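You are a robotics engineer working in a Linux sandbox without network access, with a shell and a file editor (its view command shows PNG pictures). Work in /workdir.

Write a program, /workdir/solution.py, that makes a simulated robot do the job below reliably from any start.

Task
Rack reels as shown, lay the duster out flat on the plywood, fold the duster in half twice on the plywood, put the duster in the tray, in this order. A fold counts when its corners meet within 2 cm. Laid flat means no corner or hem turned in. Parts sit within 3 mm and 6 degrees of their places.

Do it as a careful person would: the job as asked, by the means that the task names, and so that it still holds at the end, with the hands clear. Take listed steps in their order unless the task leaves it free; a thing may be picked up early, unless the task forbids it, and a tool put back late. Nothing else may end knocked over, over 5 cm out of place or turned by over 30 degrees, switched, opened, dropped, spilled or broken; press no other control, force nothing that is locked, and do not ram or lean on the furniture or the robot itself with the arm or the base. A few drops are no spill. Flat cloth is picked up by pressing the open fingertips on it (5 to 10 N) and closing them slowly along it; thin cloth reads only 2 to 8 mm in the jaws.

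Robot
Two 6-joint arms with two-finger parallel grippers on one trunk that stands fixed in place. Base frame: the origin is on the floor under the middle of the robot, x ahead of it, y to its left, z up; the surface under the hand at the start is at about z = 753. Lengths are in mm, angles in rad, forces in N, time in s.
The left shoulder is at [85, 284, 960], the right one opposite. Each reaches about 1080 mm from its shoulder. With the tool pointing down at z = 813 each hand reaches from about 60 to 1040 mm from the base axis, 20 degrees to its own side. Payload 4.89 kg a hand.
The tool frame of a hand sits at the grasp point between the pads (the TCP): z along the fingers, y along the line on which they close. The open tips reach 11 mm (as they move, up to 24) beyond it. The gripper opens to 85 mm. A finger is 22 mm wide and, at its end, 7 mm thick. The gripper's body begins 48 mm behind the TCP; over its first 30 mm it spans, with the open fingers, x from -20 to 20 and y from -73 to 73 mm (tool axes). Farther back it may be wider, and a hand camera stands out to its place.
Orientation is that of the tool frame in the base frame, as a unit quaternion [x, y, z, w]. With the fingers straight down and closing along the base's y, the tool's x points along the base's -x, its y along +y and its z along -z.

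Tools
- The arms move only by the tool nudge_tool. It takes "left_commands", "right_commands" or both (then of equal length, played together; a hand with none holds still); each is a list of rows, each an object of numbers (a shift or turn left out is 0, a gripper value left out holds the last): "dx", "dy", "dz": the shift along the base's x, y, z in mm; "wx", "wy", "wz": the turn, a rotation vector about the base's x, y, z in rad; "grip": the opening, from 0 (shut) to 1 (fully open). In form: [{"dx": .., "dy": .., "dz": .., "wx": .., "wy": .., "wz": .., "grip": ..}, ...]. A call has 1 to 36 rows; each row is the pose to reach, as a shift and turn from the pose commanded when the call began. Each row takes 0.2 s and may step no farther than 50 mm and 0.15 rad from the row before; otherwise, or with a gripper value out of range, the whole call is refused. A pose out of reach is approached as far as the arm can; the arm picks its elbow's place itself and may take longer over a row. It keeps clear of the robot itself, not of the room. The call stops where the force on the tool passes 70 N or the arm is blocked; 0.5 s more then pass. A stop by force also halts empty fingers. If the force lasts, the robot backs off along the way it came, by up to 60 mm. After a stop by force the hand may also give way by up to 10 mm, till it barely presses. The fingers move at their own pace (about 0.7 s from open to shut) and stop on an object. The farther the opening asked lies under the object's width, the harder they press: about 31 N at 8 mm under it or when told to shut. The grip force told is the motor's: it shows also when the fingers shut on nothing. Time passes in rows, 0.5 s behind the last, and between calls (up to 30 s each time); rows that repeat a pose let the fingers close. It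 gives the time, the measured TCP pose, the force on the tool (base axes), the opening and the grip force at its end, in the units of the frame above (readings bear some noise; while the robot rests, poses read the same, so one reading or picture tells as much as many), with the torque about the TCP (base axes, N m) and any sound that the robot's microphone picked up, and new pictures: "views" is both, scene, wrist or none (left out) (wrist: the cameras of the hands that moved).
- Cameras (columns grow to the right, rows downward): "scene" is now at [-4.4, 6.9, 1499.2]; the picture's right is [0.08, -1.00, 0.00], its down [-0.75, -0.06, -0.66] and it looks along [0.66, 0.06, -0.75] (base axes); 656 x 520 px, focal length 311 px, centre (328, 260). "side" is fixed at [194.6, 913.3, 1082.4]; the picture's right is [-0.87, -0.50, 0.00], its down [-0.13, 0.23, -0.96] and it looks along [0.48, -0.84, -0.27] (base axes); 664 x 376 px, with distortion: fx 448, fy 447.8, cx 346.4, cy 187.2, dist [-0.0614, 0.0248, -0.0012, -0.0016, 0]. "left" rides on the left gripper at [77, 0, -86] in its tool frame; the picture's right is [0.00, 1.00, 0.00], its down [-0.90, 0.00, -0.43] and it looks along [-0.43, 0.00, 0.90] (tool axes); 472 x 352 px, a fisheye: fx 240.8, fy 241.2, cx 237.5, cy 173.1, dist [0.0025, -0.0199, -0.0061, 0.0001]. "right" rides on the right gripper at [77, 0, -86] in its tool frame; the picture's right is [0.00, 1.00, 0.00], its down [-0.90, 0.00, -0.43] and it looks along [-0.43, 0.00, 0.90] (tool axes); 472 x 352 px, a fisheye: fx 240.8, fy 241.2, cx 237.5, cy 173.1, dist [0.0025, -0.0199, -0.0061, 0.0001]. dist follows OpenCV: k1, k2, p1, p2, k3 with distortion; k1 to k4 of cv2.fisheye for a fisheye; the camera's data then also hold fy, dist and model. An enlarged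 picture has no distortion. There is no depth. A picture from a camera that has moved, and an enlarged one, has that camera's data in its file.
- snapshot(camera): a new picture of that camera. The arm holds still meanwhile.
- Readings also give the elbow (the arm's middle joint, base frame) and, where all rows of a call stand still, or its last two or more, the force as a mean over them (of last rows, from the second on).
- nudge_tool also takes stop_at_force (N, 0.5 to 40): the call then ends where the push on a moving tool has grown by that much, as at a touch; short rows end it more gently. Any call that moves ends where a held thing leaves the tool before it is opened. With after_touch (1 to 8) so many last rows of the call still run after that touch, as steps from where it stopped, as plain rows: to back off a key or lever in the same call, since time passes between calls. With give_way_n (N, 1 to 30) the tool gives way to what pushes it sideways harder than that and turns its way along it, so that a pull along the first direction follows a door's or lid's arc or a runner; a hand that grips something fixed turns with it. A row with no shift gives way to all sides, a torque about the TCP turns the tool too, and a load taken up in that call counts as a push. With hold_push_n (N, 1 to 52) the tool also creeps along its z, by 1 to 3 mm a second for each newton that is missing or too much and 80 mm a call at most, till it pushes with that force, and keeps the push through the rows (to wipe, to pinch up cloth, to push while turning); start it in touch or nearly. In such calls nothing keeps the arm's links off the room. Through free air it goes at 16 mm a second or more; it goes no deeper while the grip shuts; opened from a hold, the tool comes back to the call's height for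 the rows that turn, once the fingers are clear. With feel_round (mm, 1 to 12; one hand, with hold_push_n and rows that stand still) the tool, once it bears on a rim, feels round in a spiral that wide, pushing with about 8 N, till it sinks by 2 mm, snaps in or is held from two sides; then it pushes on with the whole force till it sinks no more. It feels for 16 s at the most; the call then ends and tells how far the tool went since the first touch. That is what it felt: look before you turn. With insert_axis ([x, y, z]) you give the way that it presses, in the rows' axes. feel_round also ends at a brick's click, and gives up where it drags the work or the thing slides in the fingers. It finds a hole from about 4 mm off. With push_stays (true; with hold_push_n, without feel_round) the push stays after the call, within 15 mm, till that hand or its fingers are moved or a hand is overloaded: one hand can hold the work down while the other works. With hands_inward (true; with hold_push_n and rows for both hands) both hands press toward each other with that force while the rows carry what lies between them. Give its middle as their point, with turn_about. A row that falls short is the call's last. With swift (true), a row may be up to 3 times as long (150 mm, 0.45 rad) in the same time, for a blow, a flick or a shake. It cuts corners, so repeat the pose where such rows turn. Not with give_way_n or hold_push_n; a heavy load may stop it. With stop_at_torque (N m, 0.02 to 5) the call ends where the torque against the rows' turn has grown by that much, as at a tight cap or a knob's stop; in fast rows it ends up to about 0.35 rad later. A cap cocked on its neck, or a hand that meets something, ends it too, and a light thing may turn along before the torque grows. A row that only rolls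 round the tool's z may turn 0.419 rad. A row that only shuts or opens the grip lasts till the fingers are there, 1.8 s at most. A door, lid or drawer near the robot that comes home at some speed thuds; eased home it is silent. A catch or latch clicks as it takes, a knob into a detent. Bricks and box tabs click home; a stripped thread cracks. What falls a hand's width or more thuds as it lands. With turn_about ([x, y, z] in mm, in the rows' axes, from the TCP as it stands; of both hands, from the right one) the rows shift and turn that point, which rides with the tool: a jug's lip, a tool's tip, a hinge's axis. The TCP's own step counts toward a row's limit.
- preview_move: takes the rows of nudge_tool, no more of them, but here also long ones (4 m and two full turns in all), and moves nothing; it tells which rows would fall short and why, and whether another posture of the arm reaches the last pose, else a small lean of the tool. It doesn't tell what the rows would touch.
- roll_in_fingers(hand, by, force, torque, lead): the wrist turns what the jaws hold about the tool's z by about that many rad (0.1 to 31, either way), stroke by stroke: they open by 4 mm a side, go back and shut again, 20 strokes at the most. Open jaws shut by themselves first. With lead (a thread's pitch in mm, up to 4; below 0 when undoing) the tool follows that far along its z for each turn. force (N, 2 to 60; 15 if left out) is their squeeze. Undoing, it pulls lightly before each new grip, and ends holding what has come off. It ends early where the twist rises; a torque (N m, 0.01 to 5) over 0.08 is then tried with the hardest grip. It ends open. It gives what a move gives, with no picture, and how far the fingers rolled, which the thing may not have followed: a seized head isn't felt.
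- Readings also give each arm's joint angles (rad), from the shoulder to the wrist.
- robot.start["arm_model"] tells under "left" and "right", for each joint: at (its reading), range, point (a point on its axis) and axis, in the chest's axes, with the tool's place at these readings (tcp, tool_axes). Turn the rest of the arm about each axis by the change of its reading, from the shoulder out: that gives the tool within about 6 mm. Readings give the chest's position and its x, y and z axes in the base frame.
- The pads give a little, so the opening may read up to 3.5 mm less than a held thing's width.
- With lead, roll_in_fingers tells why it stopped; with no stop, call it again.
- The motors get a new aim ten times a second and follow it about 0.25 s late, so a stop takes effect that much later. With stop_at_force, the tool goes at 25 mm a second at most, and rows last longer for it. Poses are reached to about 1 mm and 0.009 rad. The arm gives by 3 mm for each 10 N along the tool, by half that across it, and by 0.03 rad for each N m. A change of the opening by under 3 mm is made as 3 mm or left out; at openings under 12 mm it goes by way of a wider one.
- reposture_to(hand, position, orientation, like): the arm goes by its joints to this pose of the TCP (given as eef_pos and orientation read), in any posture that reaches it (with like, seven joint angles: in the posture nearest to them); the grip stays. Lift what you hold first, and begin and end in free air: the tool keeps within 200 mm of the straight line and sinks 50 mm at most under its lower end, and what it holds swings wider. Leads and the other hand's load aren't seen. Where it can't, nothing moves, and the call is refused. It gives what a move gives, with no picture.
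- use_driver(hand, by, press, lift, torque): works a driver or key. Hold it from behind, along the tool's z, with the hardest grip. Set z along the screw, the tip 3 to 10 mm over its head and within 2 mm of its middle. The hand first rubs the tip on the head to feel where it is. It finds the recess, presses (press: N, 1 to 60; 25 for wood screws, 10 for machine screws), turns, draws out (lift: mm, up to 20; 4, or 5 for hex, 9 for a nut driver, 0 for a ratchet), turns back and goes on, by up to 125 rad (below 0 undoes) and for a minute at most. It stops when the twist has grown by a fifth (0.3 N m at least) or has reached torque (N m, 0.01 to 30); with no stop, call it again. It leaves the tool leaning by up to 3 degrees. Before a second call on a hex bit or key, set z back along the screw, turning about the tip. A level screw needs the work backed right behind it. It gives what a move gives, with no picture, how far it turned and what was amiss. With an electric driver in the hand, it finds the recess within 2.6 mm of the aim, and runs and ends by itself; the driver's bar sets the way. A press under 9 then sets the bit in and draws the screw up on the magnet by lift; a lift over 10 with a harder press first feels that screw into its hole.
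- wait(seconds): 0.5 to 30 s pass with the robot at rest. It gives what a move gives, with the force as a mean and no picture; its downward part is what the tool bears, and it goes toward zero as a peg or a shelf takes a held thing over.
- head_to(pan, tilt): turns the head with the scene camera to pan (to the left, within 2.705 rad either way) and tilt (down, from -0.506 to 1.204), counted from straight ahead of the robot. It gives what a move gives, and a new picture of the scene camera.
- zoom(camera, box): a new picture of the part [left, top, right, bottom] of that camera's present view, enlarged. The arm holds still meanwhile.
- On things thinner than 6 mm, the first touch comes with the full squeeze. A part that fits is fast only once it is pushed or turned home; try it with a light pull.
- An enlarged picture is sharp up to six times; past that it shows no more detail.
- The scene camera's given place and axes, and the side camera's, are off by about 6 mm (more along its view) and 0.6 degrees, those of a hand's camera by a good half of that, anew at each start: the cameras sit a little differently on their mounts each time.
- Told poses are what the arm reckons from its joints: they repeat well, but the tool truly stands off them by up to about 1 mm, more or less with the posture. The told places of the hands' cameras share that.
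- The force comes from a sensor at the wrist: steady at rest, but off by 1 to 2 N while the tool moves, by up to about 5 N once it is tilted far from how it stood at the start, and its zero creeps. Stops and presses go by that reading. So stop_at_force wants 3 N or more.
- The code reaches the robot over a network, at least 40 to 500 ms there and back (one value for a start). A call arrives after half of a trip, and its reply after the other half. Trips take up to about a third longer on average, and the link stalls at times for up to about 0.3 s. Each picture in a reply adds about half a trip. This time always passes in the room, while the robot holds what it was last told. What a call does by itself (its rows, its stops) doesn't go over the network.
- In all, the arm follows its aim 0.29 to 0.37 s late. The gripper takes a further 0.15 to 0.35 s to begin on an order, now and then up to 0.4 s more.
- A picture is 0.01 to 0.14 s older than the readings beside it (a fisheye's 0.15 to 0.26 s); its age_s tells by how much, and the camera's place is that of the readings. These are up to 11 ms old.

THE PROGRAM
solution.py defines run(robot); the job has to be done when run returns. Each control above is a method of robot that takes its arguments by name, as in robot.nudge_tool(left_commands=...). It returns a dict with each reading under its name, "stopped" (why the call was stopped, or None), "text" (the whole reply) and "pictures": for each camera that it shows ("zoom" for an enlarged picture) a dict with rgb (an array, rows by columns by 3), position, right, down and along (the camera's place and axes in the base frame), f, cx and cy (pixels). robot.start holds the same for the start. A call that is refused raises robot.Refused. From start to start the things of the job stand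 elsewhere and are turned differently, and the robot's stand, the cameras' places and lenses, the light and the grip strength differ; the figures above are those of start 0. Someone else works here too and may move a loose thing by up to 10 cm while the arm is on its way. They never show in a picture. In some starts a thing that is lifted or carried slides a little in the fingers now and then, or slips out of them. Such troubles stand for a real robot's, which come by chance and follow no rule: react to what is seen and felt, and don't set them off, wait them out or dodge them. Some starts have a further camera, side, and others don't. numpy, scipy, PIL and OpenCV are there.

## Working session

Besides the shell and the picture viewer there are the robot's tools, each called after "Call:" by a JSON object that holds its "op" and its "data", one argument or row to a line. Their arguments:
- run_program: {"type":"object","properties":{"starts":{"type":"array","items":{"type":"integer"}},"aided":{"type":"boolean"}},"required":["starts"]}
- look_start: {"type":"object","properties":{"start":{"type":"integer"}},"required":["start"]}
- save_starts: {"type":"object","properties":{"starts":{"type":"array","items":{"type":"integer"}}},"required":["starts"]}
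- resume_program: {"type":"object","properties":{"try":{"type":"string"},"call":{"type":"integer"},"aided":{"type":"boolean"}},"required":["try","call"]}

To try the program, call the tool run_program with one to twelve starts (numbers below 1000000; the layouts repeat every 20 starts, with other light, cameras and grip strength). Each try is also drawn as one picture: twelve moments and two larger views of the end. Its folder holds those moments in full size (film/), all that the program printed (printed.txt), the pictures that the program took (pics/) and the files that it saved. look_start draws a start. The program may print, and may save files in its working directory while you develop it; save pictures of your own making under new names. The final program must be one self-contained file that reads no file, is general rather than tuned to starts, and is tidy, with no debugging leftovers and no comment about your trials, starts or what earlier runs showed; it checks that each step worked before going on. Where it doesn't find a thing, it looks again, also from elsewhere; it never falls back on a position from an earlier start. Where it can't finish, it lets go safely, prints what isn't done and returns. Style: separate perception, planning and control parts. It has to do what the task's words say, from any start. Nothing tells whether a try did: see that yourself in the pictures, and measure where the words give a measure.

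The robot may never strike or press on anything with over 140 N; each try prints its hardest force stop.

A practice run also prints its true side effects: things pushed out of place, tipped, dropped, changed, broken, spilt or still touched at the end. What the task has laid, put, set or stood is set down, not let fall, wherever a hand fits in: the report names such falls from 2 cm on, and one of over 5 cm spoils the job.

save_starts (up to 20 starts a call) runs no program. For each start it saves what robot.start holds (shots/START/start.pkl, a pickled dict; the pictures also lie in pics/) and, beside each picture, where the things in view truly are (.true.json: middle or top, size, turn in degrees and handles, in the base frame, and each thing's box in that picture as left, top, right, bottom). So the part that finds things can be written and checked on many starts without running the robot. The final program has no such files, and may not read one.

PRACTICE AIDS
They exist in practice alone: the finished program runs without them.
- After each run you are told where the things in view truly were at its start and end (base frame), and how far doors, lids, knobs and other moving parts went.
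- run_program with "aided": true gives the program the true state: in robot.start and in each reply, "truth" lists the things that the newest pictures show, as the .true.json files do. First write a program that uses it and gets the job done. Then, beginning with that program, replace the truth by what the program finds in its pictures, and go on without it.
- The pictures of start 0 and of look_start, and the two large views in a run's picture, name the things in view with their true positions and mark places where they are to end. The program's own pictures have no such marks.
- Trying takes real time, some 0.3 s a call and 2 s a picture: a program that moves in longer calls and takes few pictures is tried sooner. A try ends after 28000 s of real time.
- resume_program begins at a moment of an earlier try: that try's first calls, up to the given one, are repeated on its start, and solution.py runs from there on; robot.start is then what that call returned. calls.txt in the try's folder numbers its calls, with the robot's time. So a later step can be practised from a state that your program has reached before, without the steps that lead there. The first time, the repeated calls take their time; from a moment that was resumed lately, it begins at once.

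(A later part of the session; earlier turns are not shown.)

```bash
cd /workdir && cat src/k_clothjob.py src/z_run.py
```

```text
# ======================================================================================
# The job: spreading, folding and stowing the duster
# ======================================================================================

class Folding:
    """Takes the duster from a heap to the tray, and judges by its outline how far each step got."""

    def __init__(self, arms, rack):
        self.arms, self.rack = arms, rack
        self.stage = HEAP
        self.outline = self.place = self.board = self.tray = None
        self.spreads = 0
        self.misses = 0  # attempts in a row in which the fingers took no hold

    def run(self):
        self.find_things()
        for _ in range(ATTEMPTS):
            try:
                (self.spread, self.fold_first, self.fold_second, self.stow)[self.stage]()
            except Trouble as trouble:
                log("TROUBLE", trouble)  #DEV
                self.let_go()
            self.judge(self.view_duster())
            if self.stage == STOWED:
                return
        raise GiveUp("the duster did not take the shape asked for")

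    def view_from(self, hand, target, height, slant=0.25, box=WIDE_BOX):
        self.arms.travel(rest=2, **{hand: viewing_pose(hand, target, 0.0, height, slant).with_gap(OPEN)})
        return self.arms.look(hand, box)

    def overviews(self):
        self.arms.travel()
        yield from map(self.arms.look_round, (0.0, 0.4, -0.4))
        for (hand, side), ahead in itertools.product(SIDES.items(), (520, 720)):
            yield self.view_from(hand, [ahead, 180 * side], 450)

    def search(self, name, finder):
        """What the finder makes of the first overview in which it finds anything."""
        for view in self.overviews():
            found = finder(view)
            if found is not None:
                return found
        raise GiveUp(f"the {name} was not found")

    def search_duster(self):
        return self.search("duster", lambda view: find_duster(view, [650, 0], 650, cell=3.0)).middle

    def find_things(self):
        self.place = self.search_duster()
        view = self.view_duster()
        self.board = find_plywood(view, self.place, 420)
        if self.board is None:
            self.board = self.search("plywood", lambda overview: find_plywood(overview, self.place, 420))
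        log("things", self.place, self.board, "err", self.board - _T["plywood_top"]["top"][:2] if "plywood_top" in _T else "")  #DEV
        self.judge(view)

    def view_duster(self):
        """A view from above the duster, wherever it is now."""
        for _ in range(4):
            in_tray = self.tray is not None and distance(self.place, self.tray[0]) < TRAY_SIDE / 2
            view = self.view_from("right" if in_tray else "left", self.place, 430)
            outline, expected = find_duster(view, self.place, 330), self.place
            self.place = outline.middle if outline else self.search_duster()
            if outline and distance(self.place, expected) < 50:
                return view
        raise GiveUp("the duster is not to be seen from above")

    def judge(self, view):
        """Take down the furthest stage that the duster can have reached and that its outline bears out."""
        log("TRUE", self.stage, tcloth())  #DEV
        for stage in range(self.stage + 1, HEAP, -1):
            outline = find_duster(view, self.place, 330, stage)
            C = outline.corners()  #DEV
            log("look", stage, "area %.3f" % (outline.area / 312 ** 2), "sides", np.linalg.norm(C - np.roll(C, -1, 0), axis=1), "diag", np.linalg.norm(C[:2] - C[2:], axis=1), C.round().astype(int).tolist(), outline.has_shape(stage))  #DEV
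            if outline and outline.has_shape(stage) and self.is_in_place(view, outline, stage):
                self.stage, self.outline = stage, outline
                return
        self.stage = HEAP

    def is_in_place(self, view, outline, stage):
        if stage == STOWED:
            tray = find_tray(view, self.place, 300) or self.tray
            return tray is not None and outline.lies_within(tray[0], TRAY_SIDE, tray[1])
        if stage == self.stage:
            return True
        room_to_fold = stage != FLAT or outline.middle[0] > folding_place(self.board, self.rack)[0] - 22
        return room_to_fold and outline.lies_within(self.board, np.add(PLYWOOD_SIZE, 10))

    def take_up(self, pinches):
        self.misses += 1
        self.arms.take_up(pinches)
        self.misses = 0

    def spread(self):
        """Hang the duster up by two corners, or else by two other ends, and trail it out on the plywood."""
        arms = self.arms
        view = self.view_duster() if self.spreads else self.view_from("left", self.place, 330, 0.12, CLOSE_BOX)
        outline = find_duster(view, self.place, 330)
        if outline is None:
            raise Trouble("the duster has gone")
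        plans = plan_spreads(outline, self.board, self.rack)
        log("corners", [(c.place, round(float(c.doubt), 2)) for c in find_corners(outline)[:6]], [(p.sure, round(float(p.cost), 1), int(p.sense)) for p in plans[:4]])  #DEV
        if "_dbg" in globals(): _dbg(outline, find_corners(outline), plans[self.misses:])  #DEV
        self.spreads += 1
        if self.misses >= len(plans) or (self.spreads % 5 == 0 and outline.area < 0.95 * DUSTER_SIDE ** 2):
            return self.loosen(outline)
        plan = plans[self.misses]
        self.take_up(plan.pinches)
        self.place = folding_place(self.board, self.rack)
        if plan.sense < 0:
            self.place[0] = self.board[0] - (50 if plan.sure else 15)
        lifted = {hand: [arms.pose(hand).shifted(UP * 70)] if plan.sure else [] for hand in SIDES}
        holds, paths = self.plan_trailing(plan, 266.0 if plan.sure else self.stretch(plan))
        arms.move(step=25, rest=3, **{hand: lifted[hand] + paths[hand][:2] for hand in SIDES})
        log("hanging", arms.gap("left"), arms.gap("right"), arms.reading["left_force"], arms.reading["right_force"], holds["left"].tip - holds["right"].tip)  #DEV
        arms.move(step=20, **{hand: paths[hand][2:] for hand in SIDES})
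        arms.play({hand: hold.opening(arms.gap(hand)) for hand, hold in holds.items()})

    def plan_trailing(self, plan, apart):
        """The holds and the paths that lay the duster down; one that may slip is kept over the plywood."""
        holds = spread_holds(self.place, plan.sense, apart)
        limits = (0, np.inf) if plan.sure else (self.board[0] - 185, self.board[0] + 185)
        return holds, {hand: spread_path(hand, hold, self.arms.gap(hand), plan.sense, limits)
                       for hand, hold in holds.items()}

    def stretch(self, plan):
        """Hang the duster up and draw the hands apart until it is taut; tell how far apart they are to stay."""
        arms = self.arms
        slack = min(distance(*(pinch.tip for pinch in plan.pinches.values())) - 5, 300)
        arms.move(step=25, rest=2, **{hand: [arms.pose(hand).shifted(UP * 70), path[0]]
                                      for hand, path in self.plan_trailing(plan, slack)[1].items()})
        arms.feel(3, **{hand: path[0] for hand, path in self.plan_trailing(plan, 340)[1].items()})
        return max(distance(arms.pose("left").position, arms.pose("right").position) - 25, slack)

    def loosen(self, outline):
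        """Hang the duster up by one end and trail it out, so that other corners come free."""
        hand, pinch = plan_loosening(outline, self.board, self.rack, self.spreads)
        if not can_reach(hand, pinch):
            raise Trouble("the duster is out of reach")
        self.take_up({hand: pinch})
        self.trail_out(hand)

    def trail_out(self, hand):
        arms, held = self.arms, self.arms.pose(hand)
        upright = facing_down(bearing(-left_of(held.rotation.apply([0, 1, 0]))))
        path = trailing_path(hand, upright, self.board)
        arms.move(step=30, rest=3, **{hand: [Pose(within_reach(hand, at(held.position, 1100)), upright), path[0]]})
        arms.move(step=20, **{hand: path[1:]})
        arms.set_gap(**{hand: 45.0})
        self.place = self.board

    def fold_first(self):
        self.fold(plan_first_fold(self.outline.corners()))

    def fold_second(self):
        self.fold(plan_second_fold(self.outline.squared_corners()))

    def fold(self, plan):
        arms = self.arms
        self.take_up({hand: pinch for hand, (pinch, _) in plan.items()})
        arms.move(step=28, **{hand: pinch.arch(arms.gap(hand), goal) for hand, (pinch, goal) in plan.items()})
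        arms.set_gap(**{hand: arms.gap(hand) + 21 for hand in plan})
        arms.move(step=30, **{hand: [arms.pose(hand).shifted(at(pinch.inward * 42, 35))] for hand, (pinch, _) in plan.items()})
        self.place = self.place + np.mean([goal - pinch.tip for pinch, goal in plan.values()], axis=0)[:2] * 0.31

    def stow(self):
        """Carry the folded duster by its four corners and lay it down in the tray."""
        arms = self.arms
        rough = self.tray or self.search("tray", lambda view: find_tray(view, self.board, 700, 3.0))
        self.tray = find_tray(self.view_from("right", rough[0], 400), rough[0], 300)
        if self.tray is None:
            raise Trouble("the tray is not where it was seen")
        log("tray", self.tray, terr("tray", self.tray[0]))  #DEV
        pinch = packet_pinch(self.outline.corners(), self.misses)
        self.take_up({"right": pinch})
        gap = arms.gap("right")
        arms.move(step=25, rest=2, right=pinch.path(gap, PACKET_LIFT) + hold_in_tray(pinch, *self.tray).path(gap, PACKET_LANDING[:1]))
        seen = find_tray(View(arms.robot.snapshot(camera="right")["pictures"]["right"]), self.tray[0], 300)
        log("tray again", seen and seen[0] - self.tray[0], tcloth())  #DEV
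        if seen and distance(seen[0], self.tray[0]) > 20:
            self.tray = seen
        hold = hold_in_tray(pinch, *self.tray)
        arms.move(step=20, right=hold.path(gap, PACKET_LANDING))
        arms.play({"right": hold.opening(gap)})
        self.place = self.tray[0]

    def let_go(self):
        """Lay down what the hands still hold, and open them."""
        arms = self.arms
        holding = [hand for hand in SIDES if 1.5 < arms.gap(hand) < 20]
        aloft = [hand for hand in holding if arms.pose(hand).position[2] > PLYWOOD_Z + 70]
        if len(aloft) == 1:
            arms.travel(**{aloft[0]: arms.pose(aloft[0])})
            self.trail_out(aloft[0])
        elif aloft:
            shift = at(self.board - np.mean([arms.pose(hand).position[:2] for hand in aloft], axis=0), 0)
            arms.feel(8, **{hand: arms.pose(hand).shifted(shift).raised_to(PLYWOOD_Z + 40) for hand in aloft})
        arms.set_gap(**{hand: max(arms.gap(hand), 40.0) for hand in SIDES})


# ======================================================================================
# The job as a whole
# ======================================================================================

STEPS = ("rack the reels", "lay the duster out flat", "fold it once", "fold it again", "put it in the tray")


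def attempt(action):
    """Do one step of clearing up; if it fails, the next one is still tried."""
    try:
        action()
    except Trouble as trouble:
        print(f"While clearing up: {trouble}.")


def run(robot):
    arms = Arms(robot)
    racking, folding = Racking(arms), None
    try:
        arms.travel(left=arms.pose("left"))
        racking.run()
        folding = Folding(arms, racking.rack)
        folding.run()
        print("The reels are racked, and the duster lies folded in the tray.")
    except (GiveUp, Trouble, robot.Refused) as reason:
        print(f"Not done: {', '.join(STEPS[folding.stage + 1 if folding else 0:])} ({reason}).")
        attempt(folding.let_go if folding else racking.put_back)
    attempt(arms.travel)
```

```bash
cd /workdir && cat src/a_head.py src/b_camera.py src/c_reels.py
```

```text
"""Rack the reels, lay the duster out flat, fold it twice and put it in the tray.

The file has four parts: perception (pictures to places), planning (places to hand poses),
control (hand poses to robot calls) and the job, which runs the steps and checks each one.
Lengths are in mm, angles in rad, places in the robot's base frame.
"""
import itertools
from dataclasses import dataclass, field, replace

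import cv2
import numpy as np
from scipy import ndimage
from scipy.optimize import least_squares
from scipy.spatial.transform import Rotation

# The bench and the things on it.
PLYWOOD_Z = 753.0
TABLE_Z = 750.0
PLYWOOD_SIZE = (436.0, 416.0)
TRAY_FLOOR_Z = 754.0
TRAY_RIM_Z = 780.0
TRAY_SIDE = 226.0
COLOURS = ("red", "green", "blue")
REEL_SIZES = ("large", "medium", "small")  # the order in which the leaflet stacks them
REEL_RADII = (27.0, 22.0, 17.0)
REEL_HEIGHT = 24.0
HUB_RADIUS = 6.0
RIM_INSET = 0.85  # from a reel's outside to the middle of its bright rim
DISC_RADIUS = 32.0
DISC_Z = 759.0
PEG_PITCH = 76.0
PEG_TOP_Z = 840.0
DUSTER_SIDE = 312.0
HEAP, FLAT, HALVED, QUARTERED, STOWED = range(5)  # the duster's stages

UP = np.array([0.0, 0.0, 1.0])


def at(xy, z):
    """The point above xy at height z."""
    return np.array([xy[0], xy[1], z], float)


def unit(vector):
    return np.asarray(vector, float) / max(np.linalg.norm(vector), 1e-9)


def heading(angle):
    return np.array([np.cos(angle), np.sin(angle)])


def bearing(vector):
    return float(np.arctan2(vector[1], vector[0]))


def left_of(vector):
    return np.array([-vector[1], vector[0]])


def wrap(angle, period=2 * np.pi):
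    return (angle + period / 2) % period - period / 2


def distance(a, b):
    """The level distance between two places."""
    return float(np.hypot(a[0] - b[0], a[1] - b[1]))


def crossing(line, other):
    """Where two level lines meet; each is a point and a direction."""
    return line[0] + line[1] * np.linalg.solve(np.column_stack([line[1], -other[1]]), other[0] - line[0])[0]


def refine(misses, first, steps, tolerance, loss="cauchy"):
    """The values near `first` that make the misses least, and the misses left; `steps` are usual changes."""
    first, steps = np.asarray(first, float), np.asarray(steps, float)
    fit = least_squares(lambda change: misses(first + change * steps), np.zeros(len(first)), loss=loss,
                        f_scale=tolerance, max_nfev=60)
    return first + fit.x * steps, fit.fun


# ======================================================================================
# Perception: cameras
# ======================================================================================

class View:
    """A picture with its camera. `mend` is a shift and a turn of the camera, in its own axes."""

    def __init__(self, picture, mend=np.zeros(6)):
        self.picture = picture
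        self.rgb = picture["rgb"]
        told = np.column_stack([picture["right"], picture["down"], picture["along"]])
        self.position = np.asarray(picture["position"], float) + told @ mend[:3]
        self.axes = told @ Rotation.from_rotvec(mend[3:]).as_matrix()
        self.focal = np.array([picture["f"], picture.get("fy", picture["f"])])
        self.centre = np.array([picture["cx"], picture["cy"]])
        self.fisheye = picture["dist"] if picture.get("model") == "fisheye" else None

    def project(self, points):
        local = (np.asarray(points, float) - self.position) @ self.axes
        if self.fisheye is None:
            return local[..., :2] / np.maximum(local[..., 2:], 1e-3) * self.focal + self.centre
        off_axis = np.maximum(np.linalg.norm(local[..., :2], axis=-1, keepdims=True), 1e-9)
        angle = np.minimum(np.arctan2(off_axis, local[..., 2:]), 1.4)
        bent = angle * (1 + sum(k * angle ** (2 * i + 2) for i, k in enumerate(self.fisheye)))
        return local[..., :2] / off_axis * bent * self.focal + self.centre

    def on_plane(self, pixels, point, normal=UP):
        """Where the rays through these pixels of an undistorted picture meet a plane."""
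        flat = (np.asarray(pixels, float) - self.centre) / self.focal
        rays = np.concatenate([flat, np.ones_like(flat[..., :1])], axis=-1) @ self.axes.T
        reach = ((point - self.position) @ normal) / (rays @ normal)
        return self.position + rays * reach[..., None]

    def sample(self, points):
        """The colours at a 2-D array of points; black where the picture does not reach."""
        pixels = (self.project(points) - 0.5).astype(np.float32)
        return cv2.remap(self.rgb.astype(np.float32), pixels, None, cv2.INTER_LINEAR)


class PlanView:
    """A view redrawn as seen from straight above, true to scale at height z."""

    def __init__(self, view, centre, half, z, cell=1.0):
        self.corner = np.asarray(centre[:2], float) + half
        self.cell = cell
        count = int(2 * half / cell) + 1
        places = self.place(np.stack(np.meshgrid(np.arange(count), np.arange(count)), axis=-1))
        self.rgb = view.sample(np.dstack([places, np.full((count, count), z)]))
        self.seen = self.rgb.max(axis=2) > 0

    def place(self, cells):
        return self.corner - np.asarray(cells, float)[..., ::-1] * self.cell

    def cells(self, places):
        return (self.corner - np.asarray(places, float)[..., :2])[..., ::-1] / self.cell

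    def read(self, image, places):
        cells = self.cells(places)
        return ndimage.map_coordinates(image, [cells[..., 1], cells[..., 0]], order=1)

    def ring_mean(self, image, inner, outer):
        """The mean of the image over a ring round each cell."""
        reach = int(np.ceil(outer / self.cell)) + 1
        radius = np.hypot(*np.mgrid[-reach:reach + 1, -reach:reach + 1]) * self.cell
        kernel = np.clip(np.minimum(radius - inner, outer - radius) / self.cell + 0.5, 0, 1)
        return cv2.filter2D(image, -1, (kernel / kernel.sum()).astype(np.float32))

    def peaks(self, score, least, apart):
        """The places of the score's local maxima, best first."""
        size = int(2 * apart / self.cell) + 1
        rows, columns = np.nonzero((score >= ndimage.maximum_filter(score, size)) & (score > least))
        order = np.argsort(-score[rows, columns])
        return self.place(np.column_stack([columns, rows])[order])


@dataclass
class Patch:
    """A coloured patch, as the least rectangle round it."""
    middle: np.ndarray
    sides: np.ndarray
    yaw: float  # the bearing of the first side


def find_patches(plan, mask):
    """The patches of a mask, largest first."""
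    labels, count = ndimage.label(mask)
    cells = sorted((np.argwhere(labels == label)[:, ::-1] for label in range(1, count + 1)), key=len, reverse=True)
    boxes = [cv2.minAreaRect(plan.place(patch).astype(np.float32)) for patch in cells]
    return [Patch(np.array(middle), np.array(sides), np.radians(angle)) for middle, sides, angle in boxes]


def largest_patch(mask):
    labels, count = ndimage.label(mask)
    return labels == np.argmax(np.bincount(labels[mask], minlength=2)) if count else mask


def closed(mask, radius):
    """The mask with its narrow slits filled, such as the sheen on a fold leaves."""
    if not mask.any():
        return mask
    return mask | (ndimage.distance_transform_edt(ndimage.distance_transform_edt(~mask) <= radius) > radius + 0.5)


def calibrate(sightings):
    """The mend of a hand camera that makes its sightings of the same circles agree.

    Each sighting is (view, name of the circle, the circle as it was found, its true radius).
    """
    places = {name: circle.centre[:2] for _, name, circle, _ in sightings}
    cross = np.array([[1, 0, 0], [0, 1, 0], [-1, 0, 0], [0, -1, 0]])
    marks = [view.project(circle.centre + cross * circle.radius) for view, _, circle, _ in sightings]
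    spread = np.array([4.0, 4.0, 8.0, 0.007, 0.007, 0.007])

    def misses(values):
        found = dict(zip(places, values[6:].reshape(-1, 2)))
        mended = {view: View(view.picture, values[:6] * spread) for view in {s[0] for s in sightings}}
        errors = [values[:6]]
        for (view, name, circle, radius), pixels in zip(sightings, marks):
            points = mended[view].on_plane(pixels, circle.centre)[:, :2]
            middle = points.mean(axis=0)
            size = np.linalg.norm(points - middle, axis=1).mean()
            errors += [(middle - found[name]) / 0.6, [(size - radius) / 0.25]]
        return np.concatenate(errors)

    first = np.concatenate([np.zeros(6), *places.values()])
    return refine(misses, first, np.ones(len(first)), 1.0, "soft_l1")[0][:6] * spread


# ======================================================================================
# Perception: reels and rack
# ======================================================================================

@dataclass
class Circle:
    centre: np.ndarray
    radius: float
    share: float  # how much of its outline was seen


@dataclass
class Reel:
    colour: int
    size: int
    spokes: float  # the bearing of one of its four spokes
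    rim: Circle
    normal: np.ndarray = field(default_factory=UP.copy)

    @property
    def top(self):
        return self.rim.centre

    @property
    def radius(self):
        return REEL_RADII[self.size]


@dataclass
class Rack:
    middle: np.ndarray
    axis: float  # the bearing from the blue peg to the red one
    levels: list  # how many reels each peg carries

    def peg(self, colour):
        return self.middle + heading(self.axis) * PEG_PITCH * (1 - colour)


def reel_name(colour, size):
    return f"{REEL_SIZES[size]} {COLOURS[colour]} reel"


def tint(rgb, colour):
    """How far one colour channel stands out over the other two."""
    others = np.delete(rgb, colour, axis=-1).max(axis=-1)
    return (rgb[..., colour] - others) / (rgb.mean(axis=-1) + 15)


def whiteness(rgb):
    return rgb.min(axis=-1)


def circle_points(centre, radii, normal=UP, count=72):
    """Points round a centre, as an array of angles by radii; the first angle is along x."""
    first = unit(np.array([1.0, 0, 0]) - normal * normal[0])
    angles = np.arange(count) * 2 * np.pi / count
    ways = np.outer(np.cos(angles), first) + np.outer(np.sin(angles), np.cross(normal, first))
    return centre + ways[:, None, :] * np.asarray(radii, float)[None, :, None]


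def rim_ridge(rgb):
    """How much each place along a ray looks like the middle of a reel's bright rim."""
    level = ndimage.gaussian_filter1d(whiteness(rgb), 2.0, axis=1)
    inside, outside = np.roll(level, 9, axis=1), np.roll(level, -9, axis=1)
    return (level - np.maximum((inside + outside) / 2, inside)) / (level.max(axis=1)[:, None] + 15)


def rim_edge(rgb):
    """How much each place along a ray looks like the inner edge of a rim that is seen from close by."""
    level = ndimage.gaussian_filter1d(whiteness(rgb), 1.0, axis=1)
    return (np.roll(level, -2, axis=1) - np.roll(level, 2, axis=1)) / (level.max(axis=1)[:, None] + 15)


def disc_edge(rgb, colour):
    """How much each place along a ray looks like the edge of a coloured disc."""
    level = ndimage.gaussian_filter1d(tint(rgb, colour), 2.0, axis=1)
    return 1.7 * (np.roll(level, 5, axis=1) - np.roll(level, -5, axis=1))


def trace_circle(view, centre, radius, feature, reach, normal=UP):
    """The points near a circle where rays from its middle meet the feature."""
    points = circle_points(centre, radius + np.arange(-reach - 2.5, reach + 2.6, 0.25), normal)
    rgb = view.sample(points)
    response = feature(rgb)
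    rays, best = np.arange(len(points)), response[:, 10:-10].argmax(axis=1) + 10
    return points[rays, best][(response[rays, best] > 0.07) & (rgb.max(axis=2).min(axis=1) > 0)]


def fit_circle(view, centre, radius, feature, reach):
    """The level circle of about this radius near `centre`."""
    circle = Circle(np.array(centre, float), radius, 0.0)
    for width in (reach, 2.0):
        points = trace_circle(view, circle.centre, circle.radius, feature, width)[:, :2]
        if len(points) < 12:
            return Circle(circle.centre, radius, 0.0)
        grid = np.arange(-width, width + 0.1, 0.5)
        trials = circle.centre[:2] + np.stack(np.meshgrid(grid, grid), axis=-1).reshape(-1, 2)
        off = np.linalg.norm(points - trials[:, None], axis=2) - circle.radius
        first = trials[np.exp(-(off / 1.2) ** 2).sum(axis=1).argmax()]
        fit = least_squares(lambda v: np.linalg.norm(points - v[:2], axis=1) - v[2] * radius, [*first, 1.0],
                            bounds=([-np.inf, -np.inf, 0.92], [np.inf, np.inf, 1.08]), loss="cauchy", f_scale=0.4)
        circle = Circle(at(fit.x, centre[2]), fit.x[2] * radius, np.sum(np.abs(fit.fun) < 0.9) / 72)
    return circle


def read_face(view, top, radius, normal=UP):
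    """The colour of a reel's face, how strong it is, the spokes' bearing and how clear they are."""
    rgb = view.sample(circle_points(top, np.linspace(HUB_RADIUS + 3, radius - 4, 8), normal, 240))
    tints = [np.median(tint(rgb, colour)) for colour in range(3)]
    quarter = np.median(whiteness(rgb).reshape(4, 60, -1), axis=0).mean(axis=1)  # a peg may hide one spoke
    wave = np.fft.rfft(quarter)
    crest = np.fft.rfft(np.maximum(quarter - (quarter.max() + quarter.min()) / 2, 0))
    return int(np.argmax(tints)), max(tints), -np.angle(crest[1]) / 4, abs(wave[1]) / (abs(wave[0]) + 1)


def rim_score(plan, radius):
    """How much each cell looks like the middle of a reel of this radius."""
    level = whiteness(plan.rgb)
    rings = [plan.ring_mean(level, r - 0.6, r + 0.6) for r in radius - RIM_INSET + np.arange(-4, 5)]
    return np.max([(rim - np.maximum((inside + outside) / 2, inside)) / (rim + 15)
                   for inside, rim, outside in zip(rings, rings[3:], rings[6:])], axis=0)


def disc_score(plan, colour):
    """How much each cell looks like the middle of one of the rack's discs."""
    level = np.clip(tint(plan.rgb, colour), -0.1, 0.4)
    return (plan.ring_mean(level, DISC_RADIUS - 4, DISC_RADIUS - 1)
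            - plan.ring_mean(level, DISC_RADIUS + 1, DISC_RADIUS + 3))


def read_reel(view, top, size, reach=2.5):
    """The upright reel of this size with its face near `top`, or None."""
    rim = fit_circle(view, top, REEL_RADII[size] - RIM_INSET, rim_ridge, reach)
    colour, strength, spokes, clear = read_face(view, rim.centre, rim.radius + RIM_INSET)
    return Reel(colour, size, spokes, rim) if rim.share > 0.6 and strength > 0.12 and clear > 0.08 else None


def find_reels(view, centre, half):
    """The reels that stand upright on the table."""
    plan = PlanView(view, centre, half, TABLE_Z + REEL_HEIGHT)
    coloured = np.max([plan.ring_mean(tint(plan.rgb, c), 8, 14) for c in range(3)], axis=0) > 0.1
    found = [read_reel(view, at(place, TABLE_Z + REEL_HEIGHT), size)
             for size, radius in enumerate(REEL_RADII)
             for place in plan.peaks(rim_score(plan, radius) * coloured, 0.12, 12)[:20]]
    reels = []
    for reel in sorted(filter(None, found), key=lambda r: -r.rim.share):
        if all(distance(reel.top, other.top) > 25 for other in reels):
            reels.append(reel)
    return reels


def find_wire(view, centre, half, colour):
    """The patches that can be a reel of this colour, however it lies."""
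    plan = PlanView(view, centre, half, TABLE_Z + REEL_HEIGHT)
    patches = find_patches(plan, closed(ndimage.binary_opening(tint(plan.rgb, colour) > 0.35), 5))
    return [patch for patch in patches if patch.sides.min() > 14 and 24 < patch.sides.max() < 100]


def stack_top(level):
    """The height of what lies uppermost on a peg that carries `level` reels."""
    return DISC_Z + REEL_HEIGHT * level


def read_peg(view, place, colour, levels=(3, 2, 1, 0), reach=4.0):
    """The middle of a peg near `place` and the number of reels on it, or None."""
    for level in levels:
        if level == 0:
            disc = fit_circle(view, at(place, DISC_Z), DISC_RADIUS, lambda rgb: disc_edge(rgb, colour), reach)
            return (disc.centre[:2], 0) if disc.share > 0.55 else None
        reel = read_reel(view, at(place, stack_top(level)), level - 1, reach)
        if reel and reel.colour == colour:
            return reel.top[:2], level
    return None


def find_rack(view, centre, half):
    """The rack, known by a red, a green and a blue disc or stack in a row; or None."""
    pegs = [[], [], []]
    for level in range(4):
        plan = PlanView(view, centre, half, stack_top(level))
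        rims = rim_score(plan, REEL_RADII[level - 1]) if level else None
        for colour in range(3):
            if level:
                places = plan.peaks(rims * (plan.ring_mean(tint(plan.rgb, colour), 8, 14) > 0.1), 0.12, 12)
            else:
                places = plan.peaks(disc_score(plan, colour), 0.04, 12)
            pegs[colour] += filter(None, (read_peg(view, place, colour, [level]) for place in places[:5]))
    racks = []
    for row in itertools.product(*pegs):
        red, green, blue = places = np.array([place for place, _ in row])
        misfit = distance((red + blue) / 2, green) / 2.5 + abs(distance(red, blue) / PEG_PITCH - 2) / 0.12
        if misfit < 1.5:
            racks.append((misfit, Rack(places.mean(axis=0), bearing(red - blue), [])))
    if not racks:
        return None
    rack = min(racks, key=lambda entry: entry[0])[1]
    rack.levels = [max(level for place, level in pegs[c] if distance(place, rack.peg(c)) < 8) for c in range(3)]
    return rack


def on_rack(view, place, peg):
    """Whether what looks like a reel on the table is the disc or the stack of this peg."""
    pixel = view.project(at(place, TABLE_Z + REEL_HEIGHT))
    return any(distance(view.on_plane(pixel, UP * stack_top(level)), peg) < 12 for level in range(4))


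def find_held_reel(view, colour, size, top, across):
    """The reel in the jaws, which close along `across`; it may have slid or tipped between them."""
    rim, inner = REEL_RADII[size] - RIM_INSET, REEL_RADII[size] - 2 * RIM_INSET
    along = np.cross(across, UP)
    level = ndimage.gaussian_filter(whiteness(view.rgb).astype(np.float32), 1.5)

    def placed(values):
        normal = UP * np.cos(values[3]) + along * np.sin(values[3])
        return top + along * values[0] + across * values[1] + UP * values[2], normal

    def contrast(values):
        centre, normal = placed(values)
        pixels = view.project(circle_points(centre, [rim, rim - 3.2, HUB_RADIUS, 3.0], normal, 36))
        band, wire, hub, hole = ndimage.map_coordinates(level, [pixels[..., 1], pixels[..., 0]], order=1).mean(0)
        return band - wire + 0.5 * (hub - hole)

    trials = itertools.product(np.arange(-12, 12.1, 1.5), [-1.5, 0, 1.5], np.arange(-10, 6.1, 2),
                               np.arange(-0.3, 0.31, 0.1))
    values = np.array(max(trials, key=contrast), float)
    for radius, feature, reach in ((rim, rim_ridge, 3.0), (inner, rim_edge, 1.5), (inner, rim_edge, 1.0)):
        centre, normal = placed(values)
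        pixels = view.project(trace_circle(view, centre, radius, feature, reach, normal))
        if len(pixels) < 20:
            return None

        def misses(trial):
            middle, face = placed(trial)
            return np.linalg.norm(view.on_plane(pixels, middle, face) - middle, axis=1) - radius

        values, left = refine(misses, values, [1, 1, 1, 0.03], 0.3)
    centre, normal = placed(values)
    face, _, spokes, _ = read_face(view, centre, REEL_RADII[size], normal)
    circle = Circle(centre, rim, np.sum(np.abs(left) < 0.6) / 72)
    return Reel(colour, size, spokes, circle, normal) if circle.share > 0.5 and face == colour else None
```

```bash
cd /workdir && cat src/d_cloth.py src/f_plan.py src/h_control.py
```

```text
# ======================================================================================
# Perception: duster, plywood and tray
# ======================================================================================

@dataclass
class Outline:
    """The duster as seen from above."""
    plan: PlanView
    mask: np.ndarray
    border: np.ndarray  # points a millimetre apart, anticlockwise

    @property
    def area(self):
        return float(self.mask.sum()) * self.plan.cell ** 2

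    @property
    def middle(self):
        return self.plan.place(ndimage.center_of_mass(self.mask)[::-1])

    def corners(self):
        """The four outermost points of a squarish outline: near left, near right, far right, far left."""
        yaw = wrap(np.radians(cv2.minAreaRect(self.border.astype(np.float32))[2]), np.pi / 2)
        ways = heading(yaw + np.pi / 4 * np.array([3, 5, 7, 1])).T
        return self.border[(self.border @ ways.T).argmax(axis=0)]

    def squared_corners(self):
        """The same four, taken where the straight sides meet, so that no one layer's corner decides."""
        corners, sides = self.corners(), []
        for start, end in zip(corners, np.roll(corners, -1, axis=0)):
            way = unit(end - start)
            along, off = (self.border - start) @ way, (self.border - start) @ left_of(way)
            on_side = (np.abs(along / distance(start, end) - 0.5) < 0.38) & (np.abs(off) < 25)
            slope, offset = np.polyfit(along[on_side], off[on_side], 1)
            sides.append((start + left_of(way) * offset, way + left_of(way) * slope))
        return np.array([crossing(sides[index - 1], sides[index]) for index in range(4)])

    def lies_within(self, middle, size, yaw=0.0):
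        offsets = (self.border - middle) @ np.column_stack([heading(yaw), left_of(heading(yaw))])
        return bool(np.all(np.abs(offsets) < np.asarray(size) / 2))

    def has_shape(self, stage):
        """Whether the size fits the stage. A corner or hem turned in makes it less; ends that miss make it more."""
        limits = {FLAT: ((294, 324), (299, 322), (429, 452), (0.99, 1.09)),
                  HALVED: ((296, 330), (140, 159), (336, 360), (0.48, 0.535)),
                  QUARTERED: ((134, 167), (136, 163), (198, 225), (0.23, 0.261)),
                  STOWED: ((126, 176), (126, 172), (192, 232), (0.21, 0.29))}[stage]
        corners = self.corners()
        sides = np.linalg.norm(corners - np.roll(corners, -1, axis=0), axis=1)
        diagonals = np.linalg.norm(corners[:2] - corners[2:], axis=1)
        measures = sides[::2], sides[1::2], diagonals, self.area / DUSTER_SIDE ** 2
        return all(np.all((low < value) & (value < high)) for value, (low, high) in zip(measures, limits))


@dataclass
class Corner:
    place: np.ndarray
    inward: np.ndarray  # along its diagonal
    doubt: float  # under 1 for a right angle between two straight, red hems


def yellowness(rgb):
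    return np.log((rgb[..., 0] + rgb[..., 1]) / 2 + 8) - np.log(rgb[..., 2] + 8)


def redness(rgb):
    return np.log(rgb[..., 0] + 8) - np.log(rgb[..., 1] + 8)


def find_duster(view, centre, half, stage=HEAP, cell=1.0):
    """The outline of the largest yellow patch, taken to be as thick as the duster is at this stage; or None."""
    plan = PlanView(view, centre, half, PLYWOOD_Z + (5, 5, 11, 22, 22)[stage], cell)
    level, red = (ndimage.gaussian_filter(measure(plan.rgb), 0.8) for measure in (yellowness, redness))
    core = ndimage.binary_opening((level > 0.62) & (level - 1.5 * red > 0.33) & (red > -0.1))
    core = largest_patch(closed(core, 9 / cell))
    if core.sum() * cell ** 2 < 8000:
        return None
    away = ndimage.distance_transform_edt(~ndimage.binary_fill_holes(core)) * cell
    ground = np.median(level[(away > 12) & (away < 30) & plan.seen])
    mask = (level > ground + 0.36 * (np.median(level[core]) - ground)) & (away < 15)
    mask = ndimage.binary_fill_holes(largest_patch(closed(ndimage.binary_opening(mask), 9 / cell)))
    contour = max(cv2.findContours(mask.astype(np.uint8), cv2.RETR_EXTERNAL, cv2.CHAIN_APPROX_NONE)[0], key=len)
    border = ndimage.gaussian_filter1d(plan.place(contour[:, 0]), 1.0, axis=0, mode="wrap")
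    run = np.concatenate([[0], np.cumsum(np.linalg.norm(np.diff(border, axis=0), axis=1))])
    border = np.column_stack([np.interp(np.arange(run[-1]), run, border[:, axis]) for axis in (0, 1)])
    return Outline(plan, mask, border if cv2.contourArea(border.astype(np.float32), True) > 0 else border[::-1])


def find_corners(outline):
    """The points of the outline, first those that look most like a corner of the cloth itself."""
    border, red = outline.border, redness(outline.plan.rgb)
    red = red - np.median(red[outline.mask])
    ahead, behind = np.roll(border, -20, axis=0) - border, border - np.roll(border, 20, axis=0)
    bend = wrap(np.arctan2(ahead[:, 1], ahead[:, 0]) - np.arctan2(behind[:, 1], behind[:, 0]))
    corners = []
    for index in np.nonzero((bend > 0.7) & (bend >= ndimage.maximum_filter1d(bend, 31, mode="wrap")))[0]:
        hems, crooked, tints, lengths = [], [], [], []
        for sense in (1, -1):
            points = border[(index + sense * np.arange(4, 110)) % len(border)]
            middle, way = points[:24].mean(axis=0), unit(points[16:24].mean(axis=0) - points[:8].mean(axis=0))
            off = np.abs((points - middle) @ left_of(way))
            inside = points[:24, None] + np.outer(np.arange(1, 8), left_of(way) * sense)
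            hems.append((middle, way))
            crooked.append(off[:24].max())
            lengths.append(np.argmax(np.append(off > 1.5 + np.arange(len(off)) * 0.08, True)))
            tints.append(np.median(outline.plan.read(red, inside).max(axis=1)))
        (_, one), (_, other) = hems
        opening = np.arccos(np.clip(one @ other, -1, 1))
        options = [Corner(border[index], unit(ahead[index] - behind[index]), 2.0 + abs(bend[index] - 2.3))]
        if 0.9 < opening < 2.2:
            place = crossing(*hems)
            doubt = (abs(opening - np.pi / 2) / 0.6 + max(crooked) / 5 + distance(place, border[index]) / 10
                     + max(0.12 - min(tints), 0) / 0.1 + max(140 - sum(lengths), 0) / 100)
            options.append(Corner(place, unit(one + other), doubt))
        corners.append(min(options, key=lambda corner: corner.doubt))
    return sorted(corners, key=lambda corner: corner.doubt)


def find_plywood(view, centre, half):
    """The middle of the bright board that lies square to the robot, or None."""
    plan = PlanView(view, centre, half, PLYWOOD_Z, 2.0)
    level = np.log(plan.rgb[..., :2].mean(axis=-1) + 8)
    both_seen = ndimage.binary_erosion(plan.seen, iterations=4)
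    sides = []
    for axis, (across, along) in enumerate((PLYWOOD_SIZE, PLYWOOD_SIZE[::-1])):
        rise = np.clip(np.roll(level, -3, axis) - np.roll(level, 3, axis), -0.3, 0.3) * both_seen
        rise = ndimage.uniform_filter1d(rise, int(along / plan.cell), 1 - axis, mode="constant")
        reach = int(across / plan.cell / 2)
        sides += [np.roll(rise, reach, axis), -np.roll(rise, -reach, axis)]
    places = plan.peaks(ndimage.gaussian_filter(np.sum(sides, axis=0), 2.0), 0.4, 50)
    return places[0] if len(places) else None


def find_tray(view, centre, half, cell=1.5):
    """The middle and the yaw of the blue tray, or None."""
    plan = PlanView(view, centre, half, TRAY_RIM_Z, cell)
    for patch in find_patches(plan, ndimage.binary_opening(tint(plan.rgb, 2) > 0.18, iterations=2)):
        if np.abs(patch.sides - TRAY_SIDE).max() < 30:
            return patch.middle, wrap(patch.yaw, np.pi / 2)
    return None


# ======================================================================================
# Planning: hand poses
# ======================================================================================

SIDES = {"left": 1, "right": -1}
OPEN = 85.0
CAMERA_AHEAD, CAMERA_BEHIND = 77.0, 86.0  # a hand camera's place along the tool's x and -z
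TRAVEL_Z = 895.0  # at this height the fingers and a reel in them pass over the pegs


@dataclass
class Pose:
    """Where a hand is to be; a gap of None leaves the fingers as they are."""
    position: np.ndarray
    rotation: Rotation
    gap: float = None

    def shifted(self, shift):
        return Pose(self.position + shift, self.rotation, self.gap)

    def raised_to(self, z):
        return Pose(at(self.position, z), self.rotation, self.gap)

    def with_gap(self, gap):
        return Pose(self.position, self.rotation, gap)


def facing_down(yaw):
    """Fingers straight down. At yaw 0 they close along y and the camera is on the robot's side."""
    return Rotation.from_rotvec(UP * yaw) * Rotation.from_quat([0, 1, 0, 0])


def tip_reach(gap):
    """How far the fingertips stand beyond the TCP; they swing on links 57 mm long."""
    return np.sqrt(57.0 ** 2 - max(gap / 2 - 6.3, 0) ** 2) - 33.0


def within_reach(hand, position):
    """The nearest place at that height where the hand can point straight down."""
    foot = np.array([60.0, 420.0 * SIDES[hand]])  # where the arm's upright axis stands
    reach = 100 + np.sqrt(805.0 ** 2 - (position[2] - 718) ** 2)
    return at(foot + unit(position[:2] - foot) * min(distance(position, foot), reach), position[2])


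def viewing_pose(hand, target, yaw, height, slant=0.25):
    """The pose whose camera, `height` over the table, has the target a little ahead of it."""
    place = np.asarray(target[:2]) + heading(yaw) * (CAMERA_AHEAD - slant * height)
    return Pose(within_reach(hand, at(place, TABLE_Z + height - CAMERA_BEHIND)), facing_down(yaw))


def resting_pose(hand):
    """Out of the other arm's way and out of the cameras' view."""
    return Pose(np.array([450.0, 480.0 * SIDES[hand], 1080.0]), facing_down(0), OPEN)


def clearance(tips, yaw, gap, posts):
    """The least room between a downright hand and upright posts (x, y, radius, height of the top)."""
    parts = np.array([  # middle and half size ahead, half size across, underside above the tips
        [0, 11, gap / 2 + 9, 0], [0, 19, gap / 2 + 28, 25], [0, 22, 73, 62], [-CAMERA_AHEAD, 24, 24, 85]])
    posts = np.reshape(posts, (-1, 1, 4))
    offset = posts[..., :2] - tips[:2]
    ahead = np.maximum(np.abs(offset @ heading(yaw) - parts[:, 0]) - parts[:, 1], 0)
    across = np.maximum(np.abs(offset @ left_of(heading(yaw))) - parts[:, 2], 0)
    beside, above = np.hypot(ahead, across) - posts[..., 2], tips[2] + parts[:, 3] - posts[..., 3]
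    room = np.where((beside > 0) & (above > 0), np.hypot(beside, above), np.maximum(beside, above))
    return room.min(initial=1000.0)


def rack_posts(rack):
    """The rack's pegs and what is stacked on them, as posts."""
    pegs = [(*rack.peg(colour), 4.0, PEG_TOP_Z) for colour in range(3)]
    return pegs + [(*rack.peg(colour), REEL_RADII[level], stack_top(level + 1))
                   for colour in range(3) for level in range(rack.levels[colour])]


def grip_depth(size):
    """How far the fingertips reach down a reel's side; a deeper grip on a large one puts the peg in the palm."""
    return 9.5 if size == 0 else 13.0


def plan_reel_grasp(reel, others, rack):
    """The yaw and the pose, still open, that take a reel with most room and the camera on the robot's side."""
    gap = 2 * reel.radius + 18
    tips = reel.top - UP * grip_depth(reel.size)
    posts = rack_posts(rack) + [(*other.top[:2], other.radius, other.top[2]) for other in others]
    yaw = max(np.arange(-1.5, 1.51, 0.05),
              key=lambda y: min(clearance(tips, y, gap, posts), 16) - abs(y) - 14 * max(abs(y) - 0.7, 0))
    return yaw, Pose(tips + UP * tip_reach(2 * reel.radius), facing_down(yaw), gap)


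def plan_fallen_grasp(patch, size):
    """The pose that takes a fallen reel across its round, and the lean at which it is to be set down."""
    radius = REEL_RADII[size]
    yaw = wrap(patch.yaw + np.pi / 2 * np.abs(patch.sides - 2 * radius).argmax(), np.pi)
    tips = at(patch.middle, TABLE_Z + radius - 8)
    grasp = Pose(tips + UP * tip_reach(2 * radius), facing_down(yaw), 2 * radius + 26)
    return grasp, 0.87 if patch.sides.min() < REEL_HEIGHT + 2 else 0.0


def crowds_a_peg(reel, rack):
    return any(distance(reel.top, rack.peg(colour)) < reel.radius + 42 for colour in range(3))


def free_place(spots, reels, rack):
    """The place with most room among the spots where reels have stood."""
    low, high = np.min(spots, axis=0), np.max(spots, axis=0)
    places = [low + (high - low) * shares for shares in itertools.product(np.linspace(0.1, 0.9, 17), repeat=2)]

    def worth(place):
        room = [distance(place, reel.top) - reel.radius for reel in reels]
        room += [distance(place, rack.peg(colour)) - 70 for colour in range(3)]
        return min(*room, 70) - 0.1 * distance(place, (low + high) / 2)

    return max(places, key=worth)


def plan_reel_seat(hand, held, peg, axis):
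    """The pose that has the held reel level on its place on a peg, with its spokes square to the rack."""
    level = Rotation.from_rotvec(np.cross(held.normal, UP))
    turn = Rotation.from_rotvec(UP * wrap(axis - held.spokes, np.pi / 2)) * level
    return Pose(at(peg, stack_top(held.size + 1)) + turn.apply(hand.position - held.top), turn * hand.rotation)


# ======================================================================================
# Control
# ======================================================================================

WIDE_BOX = [90, 5, 385, 250]  # the part of a hand camera's picture that the fingers leave free
CLOSE_BOX = [110, 0, 365, 215]  # the part that shows what lies straight under the camera
NEAR_BOX = [142, 90, 332, 280]  # the part that shows the jaws and what lies under them
ROWS_PER_CALL = 36


class Trouble(Exception):
    """A step did not work; the job looks again and makes another attempt."""


class Arms:
    """Moves the hands through poses and keeps the newest readings."""

    def __init__(self, robot):
        self.robot = robot
        self.reading = robot.start
        self.mend = {"left": np.zeros(6), "right": np.zeros(6)}

    def pose(self, hand):
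        return Pose(np.array(self.reading[hand + "_eef_pos"], float),
                    Rotation.from_quat(self.reading[hand + "_orientation"]))

    def gap(self, hand):
        return self.reading[hand + "_finger_gap"]

    def look(self, hand, box=WIDE_BOX):
        return View(self.robot.zoom(camera=hand, box=box)["pictures"]["zoom"], self.mend[hand])

    def look_round(self, pan):
        return View(self.robot.head_to(pan=pan, tilt=0.8)["pictures"]["scene"])

    def play(self, tracks, **options):
        """Run one pose a row for each hand; tell why the robot stopped early, or None."""
        origins = {hand: self.pose(hand) for hand in tracks}
        count = max(map(len, tracks.values()))
        for first in range(0, count, ROWS_PER_CALL):
            commands = {}
            for hand, track in tracks.items():
                poses = (track + track[-1:] * (count - len(track)))[first:first + ROWS_PER_CALL]
                commands[hand + "_commands"] = [self.row(origins[hand], pose) for pose in poses]
                origins[hand] = poses[-1]
            try:
                self.reading = self.robot.nudge_tool(views="none", **commands, **options)
            except self.robot.Refused as refusal:
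                raise Trouble(f"a move was refused: {refusal}") from refusal
            if self.reading["stopped"]:
                break
        return self.reading["stopped"]

    @staticmethod
    def row(origin, pose):
        turn = (pose.rotation * origin.rotation.inv()).as_rotvec()
        row = dict(zip(("dx", "dy", "dz", "wx", "wy", "wz"), map(float, [*(pose.position - origin.position), *turn])))
        if pose.gap is not None:
            row["grip"] = float(np.clip(pose.gap / OPEN, 0, 1))
        return row

    def tracks(self, paths, step):
        """Cut the hands' paths into rows, so that the hands pass their waypoints together."""
        tracks = {hand: [self.pose(hand)] for hand in paths}
        for goals in zip(*paths.values()):
            legs = [(track, track[-1], goal, goal.position - track[-1].position,
                     (goal.rotation * track[-1].rotation.inv()).as_rotvec())
                    for track, goal in zip(tracks.values(), goals)]
            count = max(int(max(np.linalg.norm(shift) / step, np.linalg.norm(turn) / 0.14)) + 1
                        for *_, shift, turn in legs)
            for track, start, goal, shift, turn in legs:
                track += [Pose(start.position + shift * share, Rotation.from_rotvec(turn * share) * start.rotation,
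                               goal.gap) for share in np.arange(1, count + 1) / count]
        return {hand: track[1:] for hand, track in tracks.items()}

    def move(self, step=48.0, rest=0, **paths):
        """Move through free air, and stand still for `rest` rows at the end."""
        tracks = {hand: track + track[-1:] * rest for hand, track in self.tracks(paths, step).items()}
        stopped = self.play(tracks)
        if stopped:
            raise Trouble(f"a move was cut short: {stopped}")
        for hand, path in paths.items():
            if np.linalg.norm(self.pose(hand).position - path[-1].position) > 12:
                raise Trouble(f"the {hand} hand did not reach its place")

    def feel(self, force, **goals):
        """Move slowly to the goals or to the first touch; tell whether there was one."""
        return bool(self.play(self.tracks({hand: [goal] for hand, goal in goals.items()}, 10.0), stop_at_force=force))

    def set_gap(self, **gaps):
        self.play({hand: [self.pose(hand).with_gap(gap)] for hand, gap in gaps.items()})

    def rise(self, hand, z):
        """Go straight up to height z, unless the hand is there already."""
        if self.pose(hand).position[2] < z - 3:
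            self.move(**{hand: [self.pose(hand).raised_to(z)]})

    def travel(self, rest=0, **goals):
        """Lift both empty hands clear, then take each to its goal or else to its resting pose."""
        paths = {}
        for hand in SIDES:
            pose = self.pose(hand)
            paths[hand] = [pose.raised_to(max(pose.position[2], TRAVEL_Z)), goals.get(hand) or resting_pose(hand)]
        self.move(rest=rest, **paths)

    def take_up(self, pinches):
        """Press the open fingertips on the cloth and close them along it."""
        opened = {hand: pinch.closed_to(pinch.span) for hand, pinch in pinches.items()}
        self.travel(**{hand: pose.raised_to(TRAVEL_Z) for hand, pose in opened.items()})
        self.move(step=30, **{hand: [pose.shifted(UP * 14)] for hand, pose in opened.items()})
        for _ in range(4):
            self.play({hand: [self.pose(hand)] * 7 for hand in pinches}, hold_push_n=7)
            if all(self.reading[hand + "_force"][2] > 4.5 for hand in pinches):
                break
        heights = {hand: UP * (self.pose(hand).position - pose.position) for hand, pose in opened.items()}
        log("pressed", heights)  #DEV
        self.play({hand: [pose.shifted(heights[hand]) for pose in pinch.closing()]
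                   for hand, pinch in pinches.items()}, hold_push_n=7)
        log("closed", {hand: self.gap(hand) for hand in pinches})  #DEV
        if not all(pinch.bite[0] < self.gap(hand) < pinch.bite[1] for hand, pinch in pinches.items()):
            self.play({hand: [pinch.closed_to(gap).shifted(heights[hand] + UP * 3)
                              for gap in np.linspace(12, pinch.span, 12)] for hand, pinch in pinches.items()})
            raise Trouble("the fingers did not take up the cloth as planned")
```

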